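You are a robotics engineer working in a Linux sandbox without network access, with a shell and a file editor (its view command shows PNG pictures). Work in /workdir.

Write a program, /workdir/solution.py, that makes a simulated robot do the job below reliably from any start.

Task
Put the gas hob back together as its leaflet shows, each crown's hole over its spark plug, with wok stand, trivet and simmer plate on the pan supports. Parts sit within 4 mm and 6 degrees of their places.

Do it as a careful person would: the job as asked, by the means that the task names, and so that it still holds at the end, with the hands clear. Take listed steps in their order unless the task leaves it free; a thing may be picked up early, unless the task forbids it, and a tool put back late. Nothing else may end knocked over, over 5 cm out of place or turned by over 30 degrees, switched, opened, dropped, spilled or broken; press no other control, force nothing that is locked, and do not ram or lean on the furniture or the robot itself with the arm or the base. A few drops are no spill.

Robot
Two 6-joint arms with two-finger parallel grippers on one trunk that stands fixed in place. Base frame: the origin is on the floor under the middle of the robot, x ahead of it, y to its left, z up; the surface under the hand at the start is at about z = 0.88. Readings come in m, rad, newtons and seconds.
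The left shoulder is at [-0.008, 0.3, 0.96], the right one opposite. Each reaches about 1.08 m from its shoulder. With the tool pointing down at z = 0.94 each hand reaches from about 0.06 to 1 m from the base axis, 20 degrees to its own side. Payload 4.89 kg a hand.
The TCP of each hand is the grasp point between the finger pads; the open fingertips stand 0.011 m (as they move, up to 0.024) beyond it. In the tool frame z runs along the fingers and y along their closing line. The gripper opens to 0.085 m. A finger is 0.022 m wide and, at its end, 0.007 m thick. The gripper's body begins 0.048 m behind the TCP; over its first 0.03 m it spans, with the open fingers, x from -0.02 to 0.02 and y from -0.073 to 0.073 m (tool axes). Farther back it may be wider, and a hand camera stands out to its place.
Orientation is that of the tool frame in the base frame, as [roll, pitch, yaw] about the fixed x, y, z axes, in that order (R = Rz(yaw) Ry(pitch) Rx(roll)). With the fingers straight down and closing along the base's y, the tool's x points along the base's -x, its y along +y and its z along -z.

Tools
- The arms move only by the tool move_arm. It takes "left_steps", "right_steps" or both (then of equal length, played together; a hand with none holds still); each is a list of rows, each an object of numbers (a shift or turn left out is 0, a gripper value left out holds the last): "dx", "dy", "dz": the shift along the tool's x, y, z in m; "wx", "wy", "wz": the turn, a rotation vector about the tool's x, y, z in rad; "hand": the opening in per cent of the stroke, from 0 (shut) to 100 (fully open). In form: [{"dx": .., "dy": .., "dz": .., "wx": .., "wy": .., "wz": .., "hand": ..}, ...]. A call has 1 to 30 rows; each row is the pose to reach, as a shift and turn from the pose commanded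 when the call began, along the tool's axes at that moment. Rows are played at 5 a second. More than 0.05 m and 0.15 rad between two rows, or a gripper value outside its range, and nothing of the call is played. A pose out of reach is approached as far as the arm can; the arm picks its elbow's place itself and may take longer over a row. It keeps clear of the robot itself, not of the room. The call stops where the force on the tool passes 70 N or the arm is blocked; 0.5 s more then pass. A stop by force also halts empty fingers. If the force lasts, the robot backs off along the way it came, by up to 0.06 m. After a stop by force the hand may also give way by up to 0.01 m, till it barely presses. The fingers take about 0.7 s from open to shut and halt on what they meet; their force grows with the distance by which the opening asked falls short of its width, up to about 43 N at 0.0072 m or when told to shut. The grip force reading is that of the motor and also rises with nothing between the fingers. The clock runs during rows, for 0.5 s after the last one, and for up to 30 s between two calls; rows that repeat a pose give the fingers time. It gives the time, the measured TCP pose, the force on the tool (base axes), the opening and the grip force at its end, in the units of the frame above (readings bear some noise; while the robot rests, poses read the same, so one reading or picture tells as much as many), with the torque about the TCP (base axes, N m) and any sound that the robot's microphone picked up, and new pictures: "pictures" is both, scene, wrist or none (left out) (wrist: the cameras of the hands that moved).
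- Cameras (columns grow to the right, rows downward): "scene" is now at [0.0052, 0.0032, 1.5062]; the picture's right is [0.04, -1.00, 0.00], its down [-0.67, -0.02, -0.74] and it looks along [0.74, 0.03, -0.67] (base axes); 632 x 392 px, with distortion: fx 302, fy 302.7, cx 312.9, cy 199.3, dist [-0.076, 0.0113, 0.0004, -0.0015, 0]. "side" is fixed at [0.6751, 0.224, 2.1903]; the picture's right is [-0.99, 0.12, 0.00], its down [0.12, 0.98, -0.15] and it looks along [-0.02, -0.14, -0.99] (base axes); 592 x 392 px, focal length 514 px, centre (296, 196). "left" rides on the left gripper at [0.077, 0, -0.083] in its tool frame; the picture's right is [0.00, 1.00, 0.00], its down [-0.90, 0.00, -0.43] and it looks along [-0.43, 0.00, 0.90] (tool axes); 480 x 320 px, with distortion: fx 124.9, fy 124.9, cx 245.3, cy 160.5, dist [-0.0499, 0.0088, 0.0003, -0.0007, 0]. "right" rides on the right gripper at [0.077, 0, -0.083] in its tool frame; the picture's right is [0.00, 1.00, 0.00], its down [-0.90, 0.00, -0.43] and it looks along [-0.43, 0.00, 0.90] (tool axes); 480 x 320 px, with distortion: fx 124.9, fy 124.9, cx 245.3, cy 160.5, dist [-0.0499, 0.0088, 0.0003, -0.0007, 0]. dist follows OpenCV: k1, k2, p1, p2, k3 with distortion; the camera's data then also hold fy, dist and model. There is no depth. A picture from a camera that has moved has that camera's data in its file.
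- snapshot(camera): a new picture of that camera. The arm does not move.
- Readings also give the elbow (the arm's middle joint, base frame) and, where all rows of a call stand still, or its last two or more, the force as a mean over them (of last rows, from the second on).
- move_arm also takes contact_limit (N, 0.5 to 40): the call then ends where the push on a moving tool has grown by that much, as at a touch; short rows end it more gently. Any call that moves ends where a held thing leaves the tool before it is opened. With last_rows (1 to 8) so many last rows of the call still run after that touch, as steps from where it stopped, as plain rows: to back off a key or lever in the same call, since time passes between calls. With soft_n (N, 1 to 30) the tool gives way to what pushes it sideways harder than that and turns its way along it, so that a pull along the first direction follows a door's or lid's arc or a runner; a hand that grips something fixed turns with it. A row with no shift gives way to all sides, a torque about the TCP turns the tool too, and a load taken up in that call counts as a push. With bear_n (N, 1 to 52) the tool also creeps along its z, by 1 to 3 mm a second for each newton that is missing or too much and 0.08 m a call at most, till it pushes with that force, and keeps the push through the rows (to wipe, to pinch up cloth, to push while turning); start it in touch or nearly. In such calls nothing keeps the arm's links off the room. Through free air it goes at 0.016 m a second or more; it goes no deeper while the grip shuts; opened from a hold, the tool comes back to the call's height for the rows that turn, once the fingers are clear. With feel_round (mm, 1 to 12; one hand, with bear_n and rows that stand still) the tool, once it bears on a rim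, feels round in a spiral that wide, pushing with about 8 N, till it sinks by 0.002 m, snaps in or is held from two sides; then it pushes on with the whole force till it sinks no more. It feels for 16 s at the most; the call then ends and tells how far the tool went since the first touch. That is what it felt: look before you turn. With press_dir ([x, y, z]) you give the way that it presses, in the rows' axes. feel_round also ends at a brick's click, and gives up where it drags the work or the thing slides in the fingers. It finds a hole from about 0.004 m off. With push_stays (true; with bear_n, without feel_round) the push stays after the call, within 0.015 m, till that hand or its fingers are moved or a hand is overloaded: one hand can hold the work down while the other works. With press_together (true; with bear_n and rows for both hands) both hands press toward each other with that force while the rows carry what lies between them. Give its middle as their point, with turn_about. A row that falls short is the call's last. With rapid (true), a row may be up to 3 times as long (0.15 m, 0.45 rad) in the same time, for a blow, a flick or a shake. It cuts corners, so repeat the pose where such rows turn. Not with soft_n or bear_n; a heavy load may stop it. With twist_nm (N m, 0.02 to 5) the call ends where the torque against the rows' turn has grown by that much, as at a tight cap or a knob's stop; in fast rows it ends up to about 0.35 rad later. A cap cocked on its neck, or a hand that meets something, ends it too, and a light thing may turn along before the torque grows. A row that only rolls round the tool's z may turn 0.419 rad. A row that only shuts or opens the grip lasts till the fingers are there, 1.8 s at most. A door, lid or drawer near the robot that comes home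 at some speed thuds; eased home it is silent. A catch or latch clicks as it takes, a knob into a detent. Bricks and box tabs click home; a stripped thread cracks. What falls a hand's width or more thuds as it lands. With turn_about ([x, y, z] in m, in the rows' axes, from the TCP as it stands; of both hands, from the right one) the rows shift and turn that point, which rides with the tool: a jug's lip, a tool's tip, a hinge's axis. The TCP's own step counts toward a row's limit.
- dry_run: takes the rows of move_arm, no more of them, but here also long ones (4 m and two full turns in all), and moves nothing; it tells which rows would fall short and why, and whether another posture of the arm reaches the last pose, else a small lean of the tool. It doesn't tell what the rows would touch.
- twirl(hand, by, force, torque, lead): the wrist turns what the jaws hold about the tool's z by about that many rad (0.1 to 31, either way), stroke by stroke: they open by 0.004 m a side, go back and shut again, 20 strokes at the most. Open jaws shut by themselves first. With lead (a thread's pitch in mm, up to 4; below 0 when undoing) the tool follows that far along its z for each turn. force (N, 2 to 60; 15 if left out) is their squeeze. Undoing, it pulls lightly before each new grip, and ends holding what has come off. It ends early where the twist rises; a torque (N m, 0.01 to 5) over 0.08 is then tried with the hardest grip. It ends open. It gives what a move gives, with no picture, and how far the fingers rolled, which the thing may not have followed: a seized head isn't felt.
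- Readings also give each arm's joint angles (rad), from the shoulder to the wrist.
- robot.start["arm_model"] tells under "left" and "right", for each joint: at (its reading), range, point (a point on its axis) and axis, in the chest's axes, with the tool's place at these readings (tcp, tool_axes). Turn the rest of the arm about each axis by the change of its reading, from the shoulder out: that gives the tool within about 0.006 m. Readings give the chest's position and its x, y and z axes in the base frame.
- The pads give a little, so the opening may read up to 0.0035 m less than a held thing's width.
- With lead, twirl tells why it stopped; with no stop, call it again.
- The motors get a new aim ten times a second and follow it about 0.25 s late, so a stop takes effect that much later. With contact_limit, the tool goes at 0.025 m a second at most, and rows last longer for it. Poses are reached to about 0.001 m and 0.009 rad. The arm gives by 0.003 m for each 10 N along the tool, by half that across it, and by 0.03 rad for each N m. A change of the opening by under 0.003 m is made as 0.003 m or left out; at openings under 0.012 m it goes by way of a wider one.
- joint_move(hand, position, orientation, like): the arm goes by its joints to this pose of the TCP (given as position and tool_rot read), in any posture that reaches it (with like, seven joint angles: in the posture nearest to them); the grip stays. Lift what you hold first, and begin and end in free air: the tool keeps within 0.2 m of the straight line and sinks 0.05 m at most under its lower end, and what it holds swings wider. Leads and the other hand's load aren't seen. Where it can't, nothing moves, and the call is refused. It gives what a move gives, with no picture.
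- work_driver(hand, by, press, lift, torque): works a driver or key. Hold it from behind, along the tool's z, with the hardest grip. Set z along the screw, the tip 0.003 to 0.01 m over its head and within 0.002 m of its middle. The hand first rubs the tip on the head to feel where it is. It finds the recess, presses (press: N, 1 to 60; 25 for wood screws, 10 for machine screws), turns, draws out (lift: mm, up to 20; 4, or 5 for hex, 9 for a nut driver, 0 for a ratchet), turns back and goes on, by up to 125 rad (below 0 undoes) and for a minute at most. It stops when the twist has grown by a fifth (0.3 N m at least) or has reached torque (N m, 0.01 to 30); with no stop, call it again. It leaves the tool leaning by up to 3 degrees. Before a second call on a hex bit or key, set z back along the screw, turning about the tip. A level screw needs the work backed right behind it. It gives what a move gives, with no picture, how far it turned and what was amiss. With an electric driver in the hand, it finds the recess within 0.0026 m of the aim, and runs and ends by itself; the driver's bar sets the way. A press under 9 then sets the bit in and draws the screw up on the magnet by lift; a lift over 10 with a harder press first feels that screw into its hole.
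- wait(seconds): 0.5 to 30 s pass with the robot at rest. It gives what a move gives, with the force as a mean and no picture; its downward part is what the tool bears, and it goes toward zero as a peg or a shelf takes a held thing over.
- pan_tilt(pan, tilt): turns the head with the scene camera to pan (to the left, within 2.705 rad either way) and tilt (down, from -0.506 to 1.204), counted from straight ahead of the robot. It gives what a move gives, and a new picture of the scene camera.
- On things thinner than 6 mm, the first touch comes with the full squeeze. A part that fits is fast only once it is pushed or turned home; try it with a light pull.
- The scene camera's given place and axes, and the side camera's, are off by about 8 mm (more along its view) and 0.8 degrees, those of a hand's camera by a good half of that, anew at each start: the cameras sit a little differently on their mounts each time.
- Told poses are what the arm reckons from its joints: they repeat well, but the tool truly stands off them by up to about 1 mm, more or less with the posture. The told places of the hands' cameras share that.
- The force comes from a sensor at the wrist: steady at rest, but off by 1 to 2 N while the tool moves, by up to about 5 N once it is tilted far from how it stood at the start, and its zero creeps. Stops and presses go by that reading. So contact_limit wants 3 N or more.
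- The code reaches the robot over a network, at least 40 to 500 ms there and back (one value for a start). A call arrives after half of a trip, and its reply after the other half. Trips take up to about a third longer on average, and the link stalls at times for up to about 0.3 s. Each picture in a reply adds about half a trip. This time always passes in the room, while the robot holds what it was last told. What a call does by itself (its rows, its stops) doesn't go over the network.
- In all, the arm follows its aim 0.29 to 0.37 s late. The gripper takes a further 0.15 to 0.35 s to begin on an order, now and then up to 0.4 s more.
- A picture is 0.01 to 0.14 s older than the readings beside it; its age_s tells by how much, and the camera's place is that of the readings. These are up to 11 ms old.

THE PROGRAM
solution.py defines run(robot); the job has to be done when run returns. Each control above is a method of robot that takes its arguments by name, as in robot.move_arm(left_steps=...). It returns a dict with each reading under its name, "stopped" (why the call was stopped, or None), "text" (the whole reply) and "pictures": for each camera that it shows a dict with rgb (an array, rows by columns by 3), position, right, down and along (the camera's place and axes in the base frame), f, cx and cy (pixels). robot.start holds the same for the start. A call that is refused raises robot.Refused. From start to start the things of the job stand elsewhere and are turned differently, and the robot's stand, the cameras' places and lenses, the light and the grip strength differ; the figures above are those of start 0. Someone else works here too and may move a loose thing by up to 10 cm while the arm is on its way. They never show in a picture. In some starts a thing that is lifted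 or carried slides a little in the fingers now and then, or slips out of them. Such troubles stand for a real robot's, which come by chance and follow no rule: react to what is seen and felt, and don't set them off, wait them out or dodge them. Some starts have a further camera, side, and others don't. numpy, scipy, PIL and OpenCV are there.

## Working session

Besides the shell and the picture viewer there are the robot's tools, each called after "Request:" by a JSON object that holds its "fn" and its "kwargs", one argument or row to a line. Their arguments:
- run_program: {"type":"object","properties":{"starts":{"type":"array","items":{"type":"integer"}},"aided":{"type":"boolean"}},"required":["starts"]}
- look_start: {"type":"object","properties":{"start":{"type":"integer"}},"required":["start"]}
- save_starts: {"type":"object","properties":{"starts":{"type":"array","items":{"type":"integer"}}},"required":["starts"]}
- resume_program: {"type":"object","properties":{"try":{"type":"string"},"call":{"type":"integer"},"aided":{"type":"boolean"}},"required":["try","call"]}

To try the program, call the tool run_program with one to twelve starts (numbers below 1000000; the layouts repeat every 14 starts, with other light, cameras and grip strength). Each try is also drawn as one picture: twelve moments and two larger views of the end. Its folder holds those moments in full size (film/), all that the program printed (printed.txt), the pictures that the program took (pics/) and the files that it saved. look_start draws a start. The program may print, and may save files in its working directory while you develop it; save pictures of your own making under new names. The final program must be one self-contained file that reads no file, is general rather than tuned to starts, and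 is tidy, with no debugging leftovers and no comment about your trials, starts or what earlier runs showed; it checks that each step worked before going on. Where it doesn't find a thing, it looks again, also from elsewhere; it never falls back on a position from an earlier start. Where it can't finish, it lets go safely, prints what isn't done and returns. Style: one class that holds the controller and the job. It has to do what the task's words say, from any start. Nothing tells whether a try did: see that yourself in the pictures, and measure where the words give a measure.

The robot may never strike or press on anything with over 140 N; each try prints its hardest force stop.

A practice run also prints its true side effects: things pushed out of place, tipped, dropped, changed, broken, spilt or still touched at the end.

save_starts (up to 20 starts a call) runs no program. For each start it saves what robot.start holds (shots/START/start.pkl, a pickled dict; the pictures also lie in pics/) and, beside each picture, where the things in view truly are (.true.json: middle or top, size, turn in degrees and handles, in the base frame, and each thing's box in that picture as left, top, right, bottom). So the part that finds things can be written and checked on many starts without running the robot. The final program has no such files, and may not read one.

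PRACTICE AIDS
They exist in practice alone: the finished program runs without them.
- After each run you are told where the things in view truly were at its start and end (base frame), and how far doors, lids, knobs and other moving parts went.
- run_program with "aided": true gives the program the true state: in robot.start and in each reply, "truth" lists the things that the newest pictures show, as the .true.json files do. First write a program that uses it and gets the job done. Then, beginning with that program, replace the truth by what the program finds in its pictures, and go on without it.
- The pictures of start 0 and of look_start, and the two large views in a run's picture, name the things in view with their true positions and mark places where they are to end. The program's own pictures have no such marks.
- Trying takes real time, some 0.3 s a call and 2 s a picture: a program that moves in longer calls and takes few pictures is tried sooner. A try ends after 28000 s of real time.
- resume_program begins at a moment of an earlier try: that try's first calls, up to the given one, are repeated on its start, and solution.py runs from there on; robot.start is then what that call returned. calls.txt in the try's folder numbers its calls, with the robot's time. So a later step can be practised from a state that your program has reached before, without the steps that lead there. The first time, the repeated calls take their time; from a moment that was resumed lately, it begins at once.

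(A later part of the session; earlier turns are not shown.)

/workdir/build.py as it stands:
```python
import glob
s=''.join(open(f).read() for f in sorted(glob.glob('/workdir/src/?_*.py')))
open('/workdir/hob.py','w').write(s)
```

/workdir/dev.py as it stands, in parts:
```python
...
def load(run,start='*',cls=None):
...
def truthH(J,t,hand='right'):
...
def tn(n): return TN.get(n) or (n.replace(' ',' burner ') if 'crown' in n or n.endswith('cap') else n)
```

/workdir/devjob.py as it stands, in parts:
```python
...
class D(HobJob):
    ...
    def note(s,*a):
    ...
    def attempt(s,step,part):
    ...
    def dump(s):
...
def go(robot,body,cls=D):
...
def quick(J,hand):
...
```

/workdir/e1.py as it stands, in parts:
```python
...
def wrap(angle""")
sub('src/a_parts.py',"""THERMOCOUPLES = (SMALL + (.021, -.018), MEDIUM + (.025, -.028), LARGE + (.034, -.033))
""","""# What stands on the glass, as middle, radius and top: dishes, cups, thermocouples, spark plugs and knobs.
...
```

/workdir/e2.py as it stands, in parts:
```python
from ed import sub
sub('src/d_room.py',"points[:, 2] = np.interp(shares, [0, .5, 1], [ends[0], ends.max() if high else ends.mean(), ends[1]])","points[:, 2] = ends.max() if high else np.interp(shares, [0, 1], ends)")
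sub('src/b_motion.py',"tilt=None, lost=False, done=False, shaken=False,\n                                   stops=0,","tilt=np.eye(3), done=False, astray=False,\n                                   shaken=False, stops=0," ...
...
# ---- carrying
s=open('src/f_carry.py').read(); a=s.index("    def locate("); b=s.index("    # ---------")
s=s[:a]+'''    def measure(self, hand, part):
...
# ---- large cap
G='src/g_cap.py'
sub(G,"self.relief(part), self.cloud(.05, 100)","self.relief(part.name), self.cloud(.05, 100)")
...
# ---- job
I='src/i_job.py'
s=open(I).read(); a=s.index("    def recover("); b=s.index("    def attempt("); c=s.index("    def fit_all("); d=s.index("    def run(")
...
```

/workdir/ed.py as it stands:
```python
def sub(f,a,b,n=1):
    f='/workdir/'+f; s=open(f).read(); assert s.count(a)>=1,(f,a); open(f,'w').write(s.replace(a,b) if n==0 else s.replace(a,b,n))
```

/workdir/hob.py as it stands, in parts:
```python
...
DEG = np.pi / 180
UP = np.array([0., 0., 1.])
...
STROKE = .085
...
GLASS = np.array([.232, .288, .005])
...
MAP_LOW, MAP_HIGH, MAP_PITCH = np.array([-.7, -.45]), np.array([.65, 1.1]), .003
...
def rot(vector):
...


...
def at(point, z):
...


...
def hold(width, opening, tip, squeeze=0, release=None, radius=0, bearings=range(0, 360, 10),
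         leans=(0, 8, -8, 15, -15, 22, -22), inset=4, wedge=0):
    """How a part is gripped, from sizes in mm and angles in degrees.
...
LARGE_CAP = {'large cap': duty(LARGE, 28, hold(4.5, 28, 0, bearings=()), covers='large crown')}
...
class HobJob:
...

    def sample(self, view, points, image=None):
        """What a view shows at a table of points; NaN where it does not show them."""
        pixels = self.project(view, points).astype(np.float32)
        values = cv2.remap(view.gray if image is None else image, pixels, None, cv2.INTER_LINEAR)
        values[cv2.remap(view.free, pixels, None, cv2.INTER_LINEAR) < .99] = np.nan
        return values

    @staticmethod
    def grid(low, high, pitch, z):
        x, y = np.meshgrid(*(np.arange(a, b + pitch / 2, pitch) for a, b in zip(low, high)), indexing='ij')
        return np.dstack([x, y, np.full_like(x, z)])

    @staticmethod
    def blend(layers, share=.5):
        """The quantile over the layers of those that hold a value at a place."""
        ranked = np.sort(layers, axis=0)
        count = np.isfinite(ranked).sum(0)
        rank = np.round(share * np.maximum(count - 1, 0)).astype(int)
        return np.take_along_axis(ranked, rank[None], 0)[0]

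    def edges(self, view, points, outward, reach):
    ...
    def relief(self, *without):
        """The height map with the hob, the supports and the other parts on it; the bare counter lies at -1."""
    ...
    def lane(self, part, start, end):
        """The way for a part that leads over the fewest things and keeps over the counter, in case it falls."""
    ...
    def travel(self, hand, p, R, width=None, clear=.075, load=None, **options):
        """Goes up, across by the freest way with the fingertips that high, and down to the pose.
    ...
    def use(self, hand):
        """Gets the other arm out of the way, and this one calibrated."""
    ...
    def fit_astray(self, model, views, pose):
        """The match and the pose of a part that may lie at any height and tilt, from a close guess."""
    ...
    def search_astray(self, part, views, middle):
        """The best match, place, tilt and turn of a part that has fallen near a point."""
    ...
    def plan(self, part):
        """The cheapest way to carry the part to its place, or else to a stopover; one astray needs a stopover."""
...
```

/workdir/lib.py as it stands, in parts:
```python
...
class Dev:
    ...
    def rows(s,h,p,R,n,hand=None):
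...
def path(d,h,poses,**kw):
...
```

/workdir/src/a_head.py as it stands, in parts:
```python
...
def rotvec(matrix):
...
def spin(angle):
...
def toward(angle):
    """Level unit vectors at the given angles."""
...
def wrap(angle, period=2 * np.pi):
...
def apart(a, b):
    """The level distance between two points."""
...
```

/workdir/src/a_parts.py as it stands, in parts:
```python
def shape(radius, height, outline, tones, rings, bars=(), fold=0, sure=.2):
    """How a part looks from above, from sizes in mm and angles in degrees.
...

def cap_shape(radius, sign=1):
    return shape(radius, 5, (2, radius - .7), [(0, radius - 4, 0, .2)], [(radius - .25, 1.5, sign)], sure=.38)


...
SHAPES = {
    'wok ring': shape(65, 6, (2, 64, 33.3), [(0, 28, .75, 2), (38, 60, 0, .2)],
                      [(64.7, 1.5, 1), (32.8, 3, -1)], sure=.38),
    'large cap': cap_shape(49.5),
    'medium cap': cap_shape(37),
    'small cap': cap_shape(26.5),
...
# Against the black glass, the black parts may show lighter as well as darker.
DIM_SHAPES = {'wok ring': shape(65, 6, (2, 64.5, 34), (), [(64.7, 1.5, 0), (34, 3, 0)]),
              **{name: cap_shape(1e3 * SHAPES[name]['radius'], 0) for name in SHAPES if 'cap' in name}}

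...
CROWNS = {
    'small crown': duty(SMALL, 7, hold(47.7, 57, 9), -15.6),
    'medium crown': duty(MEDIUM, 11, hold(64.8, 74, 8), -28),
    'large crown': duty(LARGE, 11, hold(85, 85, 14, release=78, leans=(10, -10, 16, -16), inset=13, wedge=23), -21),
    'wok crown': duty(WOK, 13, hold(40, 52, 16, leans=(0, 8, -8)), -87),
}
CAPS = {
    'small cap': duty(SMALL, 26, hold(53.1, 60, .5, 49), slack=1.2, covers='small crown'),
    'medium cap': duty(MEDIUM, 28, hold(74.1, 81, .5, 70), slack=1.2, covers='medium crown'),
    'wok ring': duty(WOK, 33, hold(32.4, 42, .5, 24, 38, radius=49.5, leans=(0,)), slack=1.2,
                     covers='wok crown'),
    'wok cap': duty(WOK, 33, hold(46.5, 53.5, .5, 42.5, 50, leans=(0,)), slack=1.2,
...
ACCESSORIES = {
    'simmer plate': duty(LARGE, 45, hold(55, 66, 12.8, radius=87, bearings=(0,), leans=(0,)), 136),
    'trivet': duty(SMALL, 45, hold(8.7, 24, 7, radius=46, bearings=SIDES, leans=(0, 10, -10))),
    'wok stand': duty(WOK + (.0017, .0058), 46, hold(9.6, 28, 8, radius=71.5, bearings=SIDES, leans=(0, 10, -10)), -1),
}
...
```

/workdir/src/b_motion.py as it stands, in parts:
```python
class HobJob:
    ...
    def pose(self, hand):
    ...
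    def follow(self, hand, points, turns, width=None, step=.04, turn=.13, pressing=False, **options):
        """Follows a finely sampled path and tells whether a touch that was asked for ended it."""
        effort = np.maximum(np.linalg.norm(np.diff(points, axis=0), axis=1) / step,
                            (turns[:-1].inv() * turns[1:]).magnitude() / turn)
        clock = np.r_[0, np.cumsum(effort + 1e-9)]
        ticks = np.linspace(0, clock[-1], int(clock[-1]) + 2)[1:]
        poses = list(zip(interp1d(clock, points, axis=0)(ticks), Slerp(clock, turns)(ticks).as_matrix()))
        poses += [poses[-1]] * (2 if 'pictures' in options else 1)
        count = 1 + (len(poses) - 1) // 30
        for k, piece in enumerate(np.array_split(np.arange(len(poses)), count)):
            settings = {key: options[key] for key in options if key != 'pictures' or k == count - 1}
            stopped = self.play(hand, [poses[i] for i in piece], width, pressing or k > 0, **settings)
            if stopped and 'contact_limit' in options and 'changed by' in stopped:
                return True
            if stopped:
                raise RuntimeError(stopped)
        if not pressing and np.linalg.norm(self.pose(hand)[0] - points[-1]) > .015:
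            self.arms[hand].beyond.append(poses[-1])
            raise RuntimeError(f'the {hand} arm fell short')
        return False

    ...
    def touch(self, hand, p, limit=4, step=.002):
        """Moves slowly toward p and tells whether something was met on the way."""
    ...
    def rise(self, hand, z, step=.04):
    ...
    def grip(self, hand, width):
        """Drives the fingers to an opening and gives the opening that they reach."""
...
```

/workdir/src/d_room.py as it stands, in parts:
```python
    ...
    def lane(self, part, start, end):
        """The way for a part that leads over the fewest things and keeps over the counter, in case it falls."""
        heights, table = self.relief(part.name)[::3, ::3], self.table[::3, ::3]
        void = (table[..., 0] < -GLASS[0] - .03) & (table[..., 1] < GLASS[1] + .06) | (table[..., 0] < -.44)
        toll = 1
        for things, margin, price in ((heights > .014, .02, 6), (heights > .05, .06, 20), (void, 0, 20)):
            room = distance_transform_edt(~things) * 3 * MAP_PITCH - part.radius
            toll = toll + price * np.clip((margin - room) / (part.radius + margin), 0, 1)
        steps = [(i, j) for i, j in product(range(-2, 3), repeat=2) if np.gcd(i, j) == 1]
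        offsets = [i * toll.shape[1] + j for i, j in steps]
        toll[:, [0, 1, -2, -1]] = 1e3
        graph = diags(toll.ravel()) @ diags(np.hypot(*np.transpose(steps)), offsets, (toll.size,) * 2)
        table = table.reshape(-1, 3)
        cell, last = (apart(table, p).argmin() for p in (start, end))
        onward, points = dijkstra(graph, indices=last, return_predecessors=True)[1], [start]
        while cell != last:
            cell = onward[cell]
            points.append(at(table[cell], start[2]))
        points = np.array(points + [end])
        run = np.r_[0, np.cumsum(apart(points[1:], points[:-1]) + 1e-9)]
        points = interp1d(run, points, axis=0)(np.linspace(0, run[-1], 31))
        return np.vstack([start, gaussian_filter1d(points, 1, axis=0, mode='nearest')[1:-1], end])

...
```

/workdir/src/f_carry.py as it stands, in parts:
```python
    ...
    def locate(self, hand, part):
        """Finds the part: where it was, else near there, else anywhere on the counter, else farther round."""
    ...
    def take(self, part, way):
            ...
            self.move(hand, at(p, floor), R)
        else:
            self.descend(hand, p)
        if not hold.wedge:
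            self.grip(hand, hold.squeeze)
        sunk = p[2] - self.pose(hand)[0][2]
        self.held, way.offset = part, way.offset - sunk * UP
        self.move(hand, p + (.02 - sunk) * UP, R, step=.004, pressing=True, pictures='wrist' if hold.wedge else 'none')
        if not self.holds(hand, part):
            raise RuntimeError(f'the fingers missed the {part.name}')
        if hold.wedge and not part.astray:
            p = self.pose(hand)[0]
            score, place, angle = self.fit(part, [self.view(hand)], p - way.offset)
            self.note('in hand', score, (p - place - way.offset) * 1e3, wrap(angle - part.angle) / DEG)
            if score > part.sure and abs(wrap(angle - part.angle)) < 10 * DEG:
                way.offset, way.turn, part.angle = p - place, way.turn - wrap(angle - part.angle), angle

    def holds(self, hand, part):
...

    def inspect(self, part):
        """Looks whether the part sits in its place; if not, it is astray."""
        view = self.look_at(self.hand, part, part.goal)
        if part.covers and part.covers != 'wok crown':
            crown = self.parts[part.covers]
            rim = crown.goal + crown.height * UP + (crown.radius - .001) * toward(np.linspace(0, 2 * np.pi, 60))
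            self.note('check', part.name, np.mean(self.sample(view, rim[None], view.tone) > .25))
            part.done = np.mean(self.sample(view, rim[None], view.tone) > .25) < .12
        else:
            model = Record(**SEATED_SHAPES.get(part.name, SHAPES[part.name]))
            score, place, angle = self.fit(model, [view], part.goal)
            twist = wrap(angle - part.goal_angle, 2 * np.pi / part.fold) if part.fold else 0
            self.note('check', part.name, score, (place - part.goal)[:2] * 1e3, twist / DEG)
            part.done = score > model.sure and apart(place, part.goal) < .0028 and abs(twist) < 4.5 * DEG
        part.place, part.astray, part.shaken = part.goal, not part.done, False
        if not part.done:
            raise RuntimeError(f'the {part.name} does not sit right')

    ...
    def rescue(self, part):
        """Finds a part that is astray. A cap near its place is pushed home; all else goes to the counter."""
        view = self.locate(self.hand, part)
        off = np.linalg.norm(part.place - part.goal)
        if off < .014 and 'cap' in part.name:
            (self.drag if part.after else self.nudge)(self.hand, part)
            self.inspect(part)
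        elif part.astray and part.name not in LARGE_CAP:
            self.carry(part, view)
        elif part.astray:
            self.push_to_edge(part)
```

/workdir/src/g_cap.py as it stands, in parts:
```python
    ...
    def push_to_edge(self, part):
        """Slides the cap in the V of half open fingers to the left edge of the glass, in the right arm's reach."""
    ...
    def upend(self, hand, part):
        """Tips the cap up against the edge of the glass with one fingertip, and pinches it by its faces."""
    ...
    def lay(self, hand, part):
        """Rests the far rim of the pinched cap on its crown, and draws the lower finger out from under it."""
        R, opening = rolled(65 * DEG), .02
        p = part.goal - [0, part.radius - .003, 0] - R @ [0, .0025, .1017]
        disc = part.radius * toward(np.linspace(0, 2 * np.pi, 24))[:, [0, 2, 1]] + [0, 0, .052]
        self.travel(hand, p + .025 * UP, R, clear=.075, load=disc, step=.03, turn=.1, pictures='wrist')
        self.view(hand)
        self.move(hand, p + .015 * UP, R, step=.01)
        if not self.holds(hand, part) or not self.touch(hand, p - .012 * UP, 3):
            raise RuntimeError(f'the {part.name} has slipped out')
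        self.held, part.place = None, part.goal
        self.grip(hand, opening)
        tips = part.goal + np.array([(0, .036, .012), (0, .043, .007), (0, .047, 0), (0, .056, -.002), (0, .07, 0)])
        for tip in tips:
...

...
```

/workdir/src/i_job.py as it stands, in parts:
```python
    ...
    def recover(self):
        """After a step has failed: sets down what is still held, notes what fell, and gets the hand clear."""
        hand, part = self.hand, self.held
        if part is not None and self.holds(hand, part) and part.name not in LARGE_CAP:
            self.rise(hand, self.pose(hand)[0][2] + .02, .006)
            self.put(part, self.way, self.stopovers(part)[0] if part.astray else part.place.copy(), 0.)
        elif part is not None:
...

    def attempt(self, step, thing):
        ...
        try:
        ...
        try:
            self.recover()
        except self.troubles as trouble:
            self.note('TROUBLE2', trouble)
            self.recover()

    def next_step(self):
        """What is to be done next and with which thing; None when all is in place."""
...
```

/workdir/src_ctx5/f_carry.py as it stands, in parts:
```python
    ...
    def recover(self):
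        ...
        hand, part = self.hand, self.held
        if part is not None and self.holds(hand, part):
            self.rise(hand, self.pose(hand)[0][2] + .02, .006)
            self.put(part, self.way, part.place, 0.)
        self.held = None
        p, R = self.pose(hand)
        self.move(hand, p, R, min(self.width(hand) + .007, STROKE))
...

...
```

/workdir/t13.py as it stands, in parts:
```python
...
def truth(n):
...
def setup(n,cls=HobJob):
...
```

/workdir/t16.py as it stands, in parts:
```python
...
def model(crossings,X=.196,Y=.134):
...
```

```bash
cd /workdir && cat > e3.py <<'E'
from ed import sub
F='src/f_carry.py'; G='src/g_cap.py'; I='src/i_job.py'
sub(F,'''    def inspect(self, part):''','''    @staticmethod
    def in_place(part, place, angle):
        twist = wrap(angle - part.goal_angle, 2 * np.pi / part.fold) if part.fold else 0
        return apart(place, part.goal) < .0028 and abs(place[2] - part.goal[2]) < .0028 and abs(twist) < 4.5 * DEG

    def inspect(self, part):''')
sub(F,'''            twist = wrap(angle - part.goal_angle, 2 * np.pi / part.fold) if part.fold else 0
            self.note('check', part.name, score, (place - part.goal)[:2] * 1e3, twist / DEG)
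            part.done = score > model.sure and apart(place, part.goal) < .0028 and abs(twist) < 4.5 * DEG
''','''            self.note('check', part.name, score, (place - part.goal)[:2] * 1e3, (angle - part.goal_angle) / DEG)
            part.done = score > model.sure and self.in_place(part, place, angle)
''')
sub(F,'''        off = np.linalg.norm(part.place - part.goal)
        if off < .014 and 'cap' in part.name:''','''        if self.in_place(part, part.place, part.angle) and part.tilt[2, 2] > np.cos(5 * DEG):
            part.done, part.astray = True, False
        elif np.linalg.norm(part.place - part.goal) < .014 and 'cap' in part.name:''')
sub(G,'''        if not self.holds(hand, part) or not self.touch(hand, p - .012 * UP, 3):
            raise RuntimeError(f'the {part.name} has slipped out')
''','''        if not self.holds(hand, part):
            raise RuntimeError(f'the {part.name} has slipped out')
        self.touch(hand, p - .012 * UP, 3)
''')
sub(G,'''        self.locate(self.hand, part)
        self.push_to_edge(part)
        self.use('right')
        self.locate('right', part)
        if abs(part.place[1] - GLASS[1] - part.radius) > .006:
            raise RuntimeError(f'the {part.name} is not at the edge of the glass')
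        self.upend('right', part)
''','''        if self.held is None:
            self.locate(self.hand, part)
            self.push_to_edge(part)
            self.use('right')
            self.locate('right', part)
            if abs(part.place[1] - GLASS[1] - part.radius) > .006:
                raise RuntimeError(f'the {part.name} is not at the edge of the glass')
            self.upend('right', part)
''')
sub(I,'''        if part is not None and self.holds(hand, part) and part.name not in LARGE_CAP:
            self.rise(hand, self.pose(hand)[0][2] + .02, .006)
''','''        if part is not None and self.holds(hand, part):
            self.rise(hand, min(self.pose(hand)[0][2] + .02, .13), .006)
            if part.name in LARGE_CAP:
                return
''')
sub(I,'''                self.recover()
        with suppress(*self.troubles):
            self.rise''','''                self.recover()
        with suppress(*self.troubles):
            if self.held is not None:
                self.touch(self.hand, at(self.pose(self.hand)[0], 0))
                self.grip(self.hand, self.held.hold.opening)
            self.rise''')
E
python e3.py && python build.py && cat > t44.py <<'E'
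from dev import *
import time
def test(J,ks,n):
    vs=[J.V[k] for k in ks]; t=vs[0].truth[tn(n)]; c,_=truthH(J,t,vs[0].hand); P=J.parts[n]; t0=time.time()
    s,p,T,a=J.search_astray(P,vs,c+[.02,-.03,0])
    s2=J.search_astray(P,vs,c+[.0,-.09,0])
    print(n,len(vs),f'{s:.2f}',np.round((p+[0,0,P.height/2]-c)*1e3,1),np.round(rotvec(T)/DEG),t['tilt'],f'false {s2[0]:.2f}',f'{time.time()-t0:.1f}s')
for st in (0,8,9):
    J=load(40,st); ks=[k for k in J.V if k.endswith('wok cap ')]; test(J,ks,'wok cap')
for st,ids,n in ((0,['046'],'medium cap'),(0,['057'],'wok cap'),(2,['057'],'medium cap'),(2,['068'],'small cap'),(3,['093','125'],'medium cap'),(9,['048','104'],'medium cap'),(9,['043'],'small cap'),(9,['047','076'],'wok ring')):
    J=load(39,st); test(J,[k for k in J.V if k[:3] in ids],n)
E
python t44.py 2>&1 | grep -v Warn
```

```text
wok cap 4 0.59 [-0.7  1.   2.8] [ 0. -4.  0.] 0 false 0.41 1.6s
wok cap 4 0.58 [0.3 1.  2.9] [ 2. -1.  0.] 0 false 0.29 1.7s
wok cap 4 0.61 [-0.5  0.3  3.8] [-1.  0.  0.] 0 false 0.28 1.6s
medium cap 1 0.61 [-6.5  1.5 24.9] [ -2. -22.   0.] 0 false 0.35 1.2s
wok cap 1 0.79 [ 4.  -2.   2.4] [26. 26.  0.] 6 false 0.44 1.2s
medium cap 1 0.56 [-8.2  1.5 26.8] [ -9. -22.   0.] 0 false 0.33 1.2s
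small cap 1 0.71 [ -4.5  32.8 -39.7] [ 4. -5.  0.] 1 false 0.50 1.2s
medium cap 2 0.98 [ 23.2 -67.5   6.7] [ -7. -10.   0.] 4 false 0.98 1.4s
medium cap 2 0.48 [12.  -3.7 21.3] [7. 7. 0.] 3 false 0.34 1.4s
small cap 1 0.67 [-0.7  0.5  5.8] [ -6. -14.   0.] 0 false 0.48 1.2s
wok ring 2 0.68 [-0.5 -0.3  4.8] [1. 0. 0.] 0 false 0.30 2.8s
```

```bash
cd /workdir && python - <<'E'
from ed import sub
sub('src/a_parts.py','''def cap_shape(radius, sign=1):
    return shape(radius, 5, (2, radius - .7), [(0, radius - 4, 0, .2)], [(radius - .25, 1.5, sign)], sure=.38)
''','''def cap_shape(radius, z=1.5, sign=1):
    return shape(radius, 5, (z + .5, radius - .7), [(0, radius - 4, 0, .2)], [(radius - .25, z, sign)], sure=.38)
''')
sub('src/a_parts.py',"cap_shape(1e3 * SHAPES[name]['radius'], 0)","cap_shape(1e3 * SHAPES[name]['radius'], 3.5, 0)")
sub('src/a_parts.py',"shape(65, 6, (2, 64.5, 34), (), [(64.7, 1.5, 0), (34, 3, 0)])","shape(65, 6, (4, 64.5, 34.5), (), [(64.7, 3.5, 0), (34.5, 4.5, 0)])")
E
python build.py; cat > dropjob.py <<'E'
"test harness: lets parts go on purpose during the carry, to practise the recovery"
from devjob import *
class Proxy:
    def __init__(s,r): s.r=r; s.cut=None; s.start=r.start; s.Refused=r.Refused
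    def __getattr__(s,k): return getattr(s.r,k)
    def move_arm(s,**kw):
        if s.cut:
            k,w=s.cut; s.cut=None; key=[x for x in kw if x.endswith('_steps')][0]; rows=kw[key][:k+3]
            for r in rows[k:]: r['hand']=min(100,100*w/STROKE)
            kw={key:rows+rows[-1:]*2}
        return s.r.move_arm(**kw)
class X(D):
    def __init__(s,robot):
        super().__init__(Proxy(robot)); s.num=int(os.getcwd().split('start')[-1]); s.rng=np.random.default_rng(s.num); s.todrop=[]; s.drop=None; s.cheat=True
    def put(s,part,way,goal,turn):
        if goal is part.goal and part.name in s.todrop:
            s.todrop.remove(part.name); s.drop=s.rng.uniform(.04,.22 if part.name not in ACCESSORIES else .3)
        return super().put(part,way,goal,turn)
    def play(s,hand,poses,width=None,pressing=False,**o):
        if s.drop and s.held:
            P,w=s.held,s.way; d=[apart(p-R@w.axes.T@w.offset,P.goal) for p,R in poses]
            if min(d)<s.drop:
                k=int(np.argmax(np.array(d)<s.drop)); s.drop=None; s.robot.cut=(k,P.hold.release if P.hold.wedge else P.hold.width+.012)
                o.pop('pictures',0); r=super().play(hand,poses[:k+3],width,pressing,**o); s.fell=True; raise RuntimeError('TEST drop')
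        return super().play(hand,poses,width,pressing,**o)
    def holds(s,hand,part):
        if getattr(s,'fell',0): s.fell=False; return False
        return super().holds(hand,part)
    def search_astray(s,part,views,middle):
        r=super().search_astray(part,views,middle); t=views[0].truth.get(tn(part.name))
        s.H=getattr(s,'H',[]); s.H.append(dict(name=part.name,keys=[k for k in s.V][-len(views):],middle=middle,truth=t,state={k:(p.place,p.done) for k,p in s.parts.items()},sup=[x.done for x in s.supports])); pickle.dump(s.H,open('hunts.pkl','wb'))
        if t and s.cheat:
            c=truthH(s,t,views[0].hand)[0]; e=r[1]+r[2]@[0,0,part.height/2]-c
            if np.linalg.norm(e)>(.009 if 'simmer' not in part.name else .02) and 'simmer' not in part.name:
                m=Record(**DIM_SHAPES.get(part.name,SHAPES[part.name])); a=np.radians(t['tilt'])*part.radius
                sc,q=max((s.fit_astray(m,views,np.r_[c-[0,0,part.height/2],a*np.cos(b),a*np.sin(b),0]) for b in np.arange(6)*1.047),key=lambda x:x[0])
                s.note('WRONG',r[0],e*1e3); r=1,q[:3],rot(q[3:]*[1,1,0]/part.radius),q[5]
        return r
    def until(s,names):
        for step,thing in iter(s.next_step,None):
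            if all(x.done for x in (*s.parts.values(),*s.supports) if x.name in names) and not any(p.shaken and step==s.inspect for p in s.parts.values()): break
            s.attempt(step,thing)
def body(J):
    sc=(J.num//14)%3; quick(J,'right' if J.num%14 in (9,12) or sc==2 else 'left')
    if sc==0: J.todrop=list(CROWNS); J.until(CROWNS)
    if sc==1: J.todrop=list(CAPS); J.until({**CAPS,**LARGE_CAP})
    if sc==2:
        for k in {**CROWNS,**CAPS,**LARGE_CAP}: J.parts[k].done=True
        J.todrop=list(ACCESSORIES); J.until(ACCESSORIES)
E
cat > solution.py <<'E'
import sys,os; sys.path.insert(0,'/workdir')
from dropjob import *
def run(robot): go(robot,body,X)
E
cat > t45.py <<'E'
from t13 import *
ims=[]
for n in (0,3,9):
    J=setup(n); J.note=print; h=np.clip(J.relief(),-.005,.06); im=cv2.cvtColor(((h+.005)/.065*255).astype(np.uint8),cv2.COLOR_GRAY2BGR)
    for P in J.parts.values():
        if P.name in CROWNS:
            t0=time.time(); L=J.lane(P,P.place,P.goal); dt=time.time()-t0
            cv2.polylines(im,[((L[:,:2]-MAP_LOW)/MAP_PITCH)[:,::-1].astype(np.int32)],False,(0,255,0))
    ims.append(im[70:350,30:430][::-1,::-1])
    J.reply=J.robot.r; P=J.parts['small crown']; t0=time.time(); w=J.plan(P); t1=time.time(); J.travel(w.hand,P.place+w.offset+.02*UP,w.axes,.05); t2=time.time(); J.held=P
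    ring = P.radius * toward(np.linspace(0, 2 * np.pi, 24)) - w.offset; load = np.vstack([ring, ring - .01 * UP]) @ w.axes
    J.travel(w.hand,w.goal+spin(w.turn)@w.offset+.02*UP,spin(w.turn)@w.axes,clear=.05,load=load); print(dt,t1-t0,t2-t1,time.time()-t2,[int(x[1][2]*1e3) for x in J.robot.log[-20:]])
cv2.imwrite('v/a.png',cv2.resize(np.hstack(ims),None,fx=1.3,fy=1.3))
E
python t45.py
```

```text
0.3756229877471924 1.4345600605010986 0.5150060653686523 1.1726622581481934 [70, 70, 70, 70, 70, 70, 70, 70, 70, 70, 70, 70, 70, 70, 70, 70, 70, 70, 57, 57]
0.2708897590637207 1.332136869430542 0.5070071220397949 1.1035525798797607 [70, 70, 70, 70, 70, 70, 70, 70, 70, 70, 70, 70, 70, 70, 70, 70, 70, 70, 57, 57]
0.2788529396057129 1.0074958801269531 0.5503358840942383 1.2198026180267334 [50, 70, 70, 70, 70, 70, 70, 70, 70, 70, 70, 70, 70, 70, 70, 70, 70, 70, 57, 57]
```

View /workdir/v/a.png

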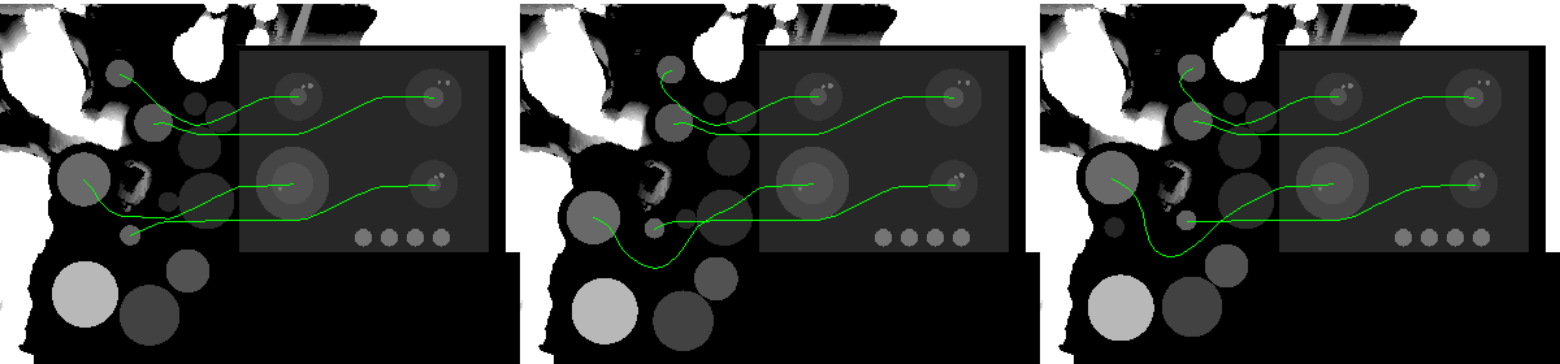

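```bash
cd /workdir && python - <<'E'
from ed import sub
sub('src/d_room.py',"""        toll = 1
        for things, margin, price in ((heights > .014, .02, 6), (heights > .05, .06, 20), (void, 0, 20)):""","""        flat, toll = (heights > 0) & (table[..., 1] > GLASS[1]), 1
        for things, margin, price in ((flat, .005, 3), (heights > .014, .02, 6), (heights > .05, .06, 20), (void, 0, 20)):""")
E
python build.py
```

```text
(no output)
```

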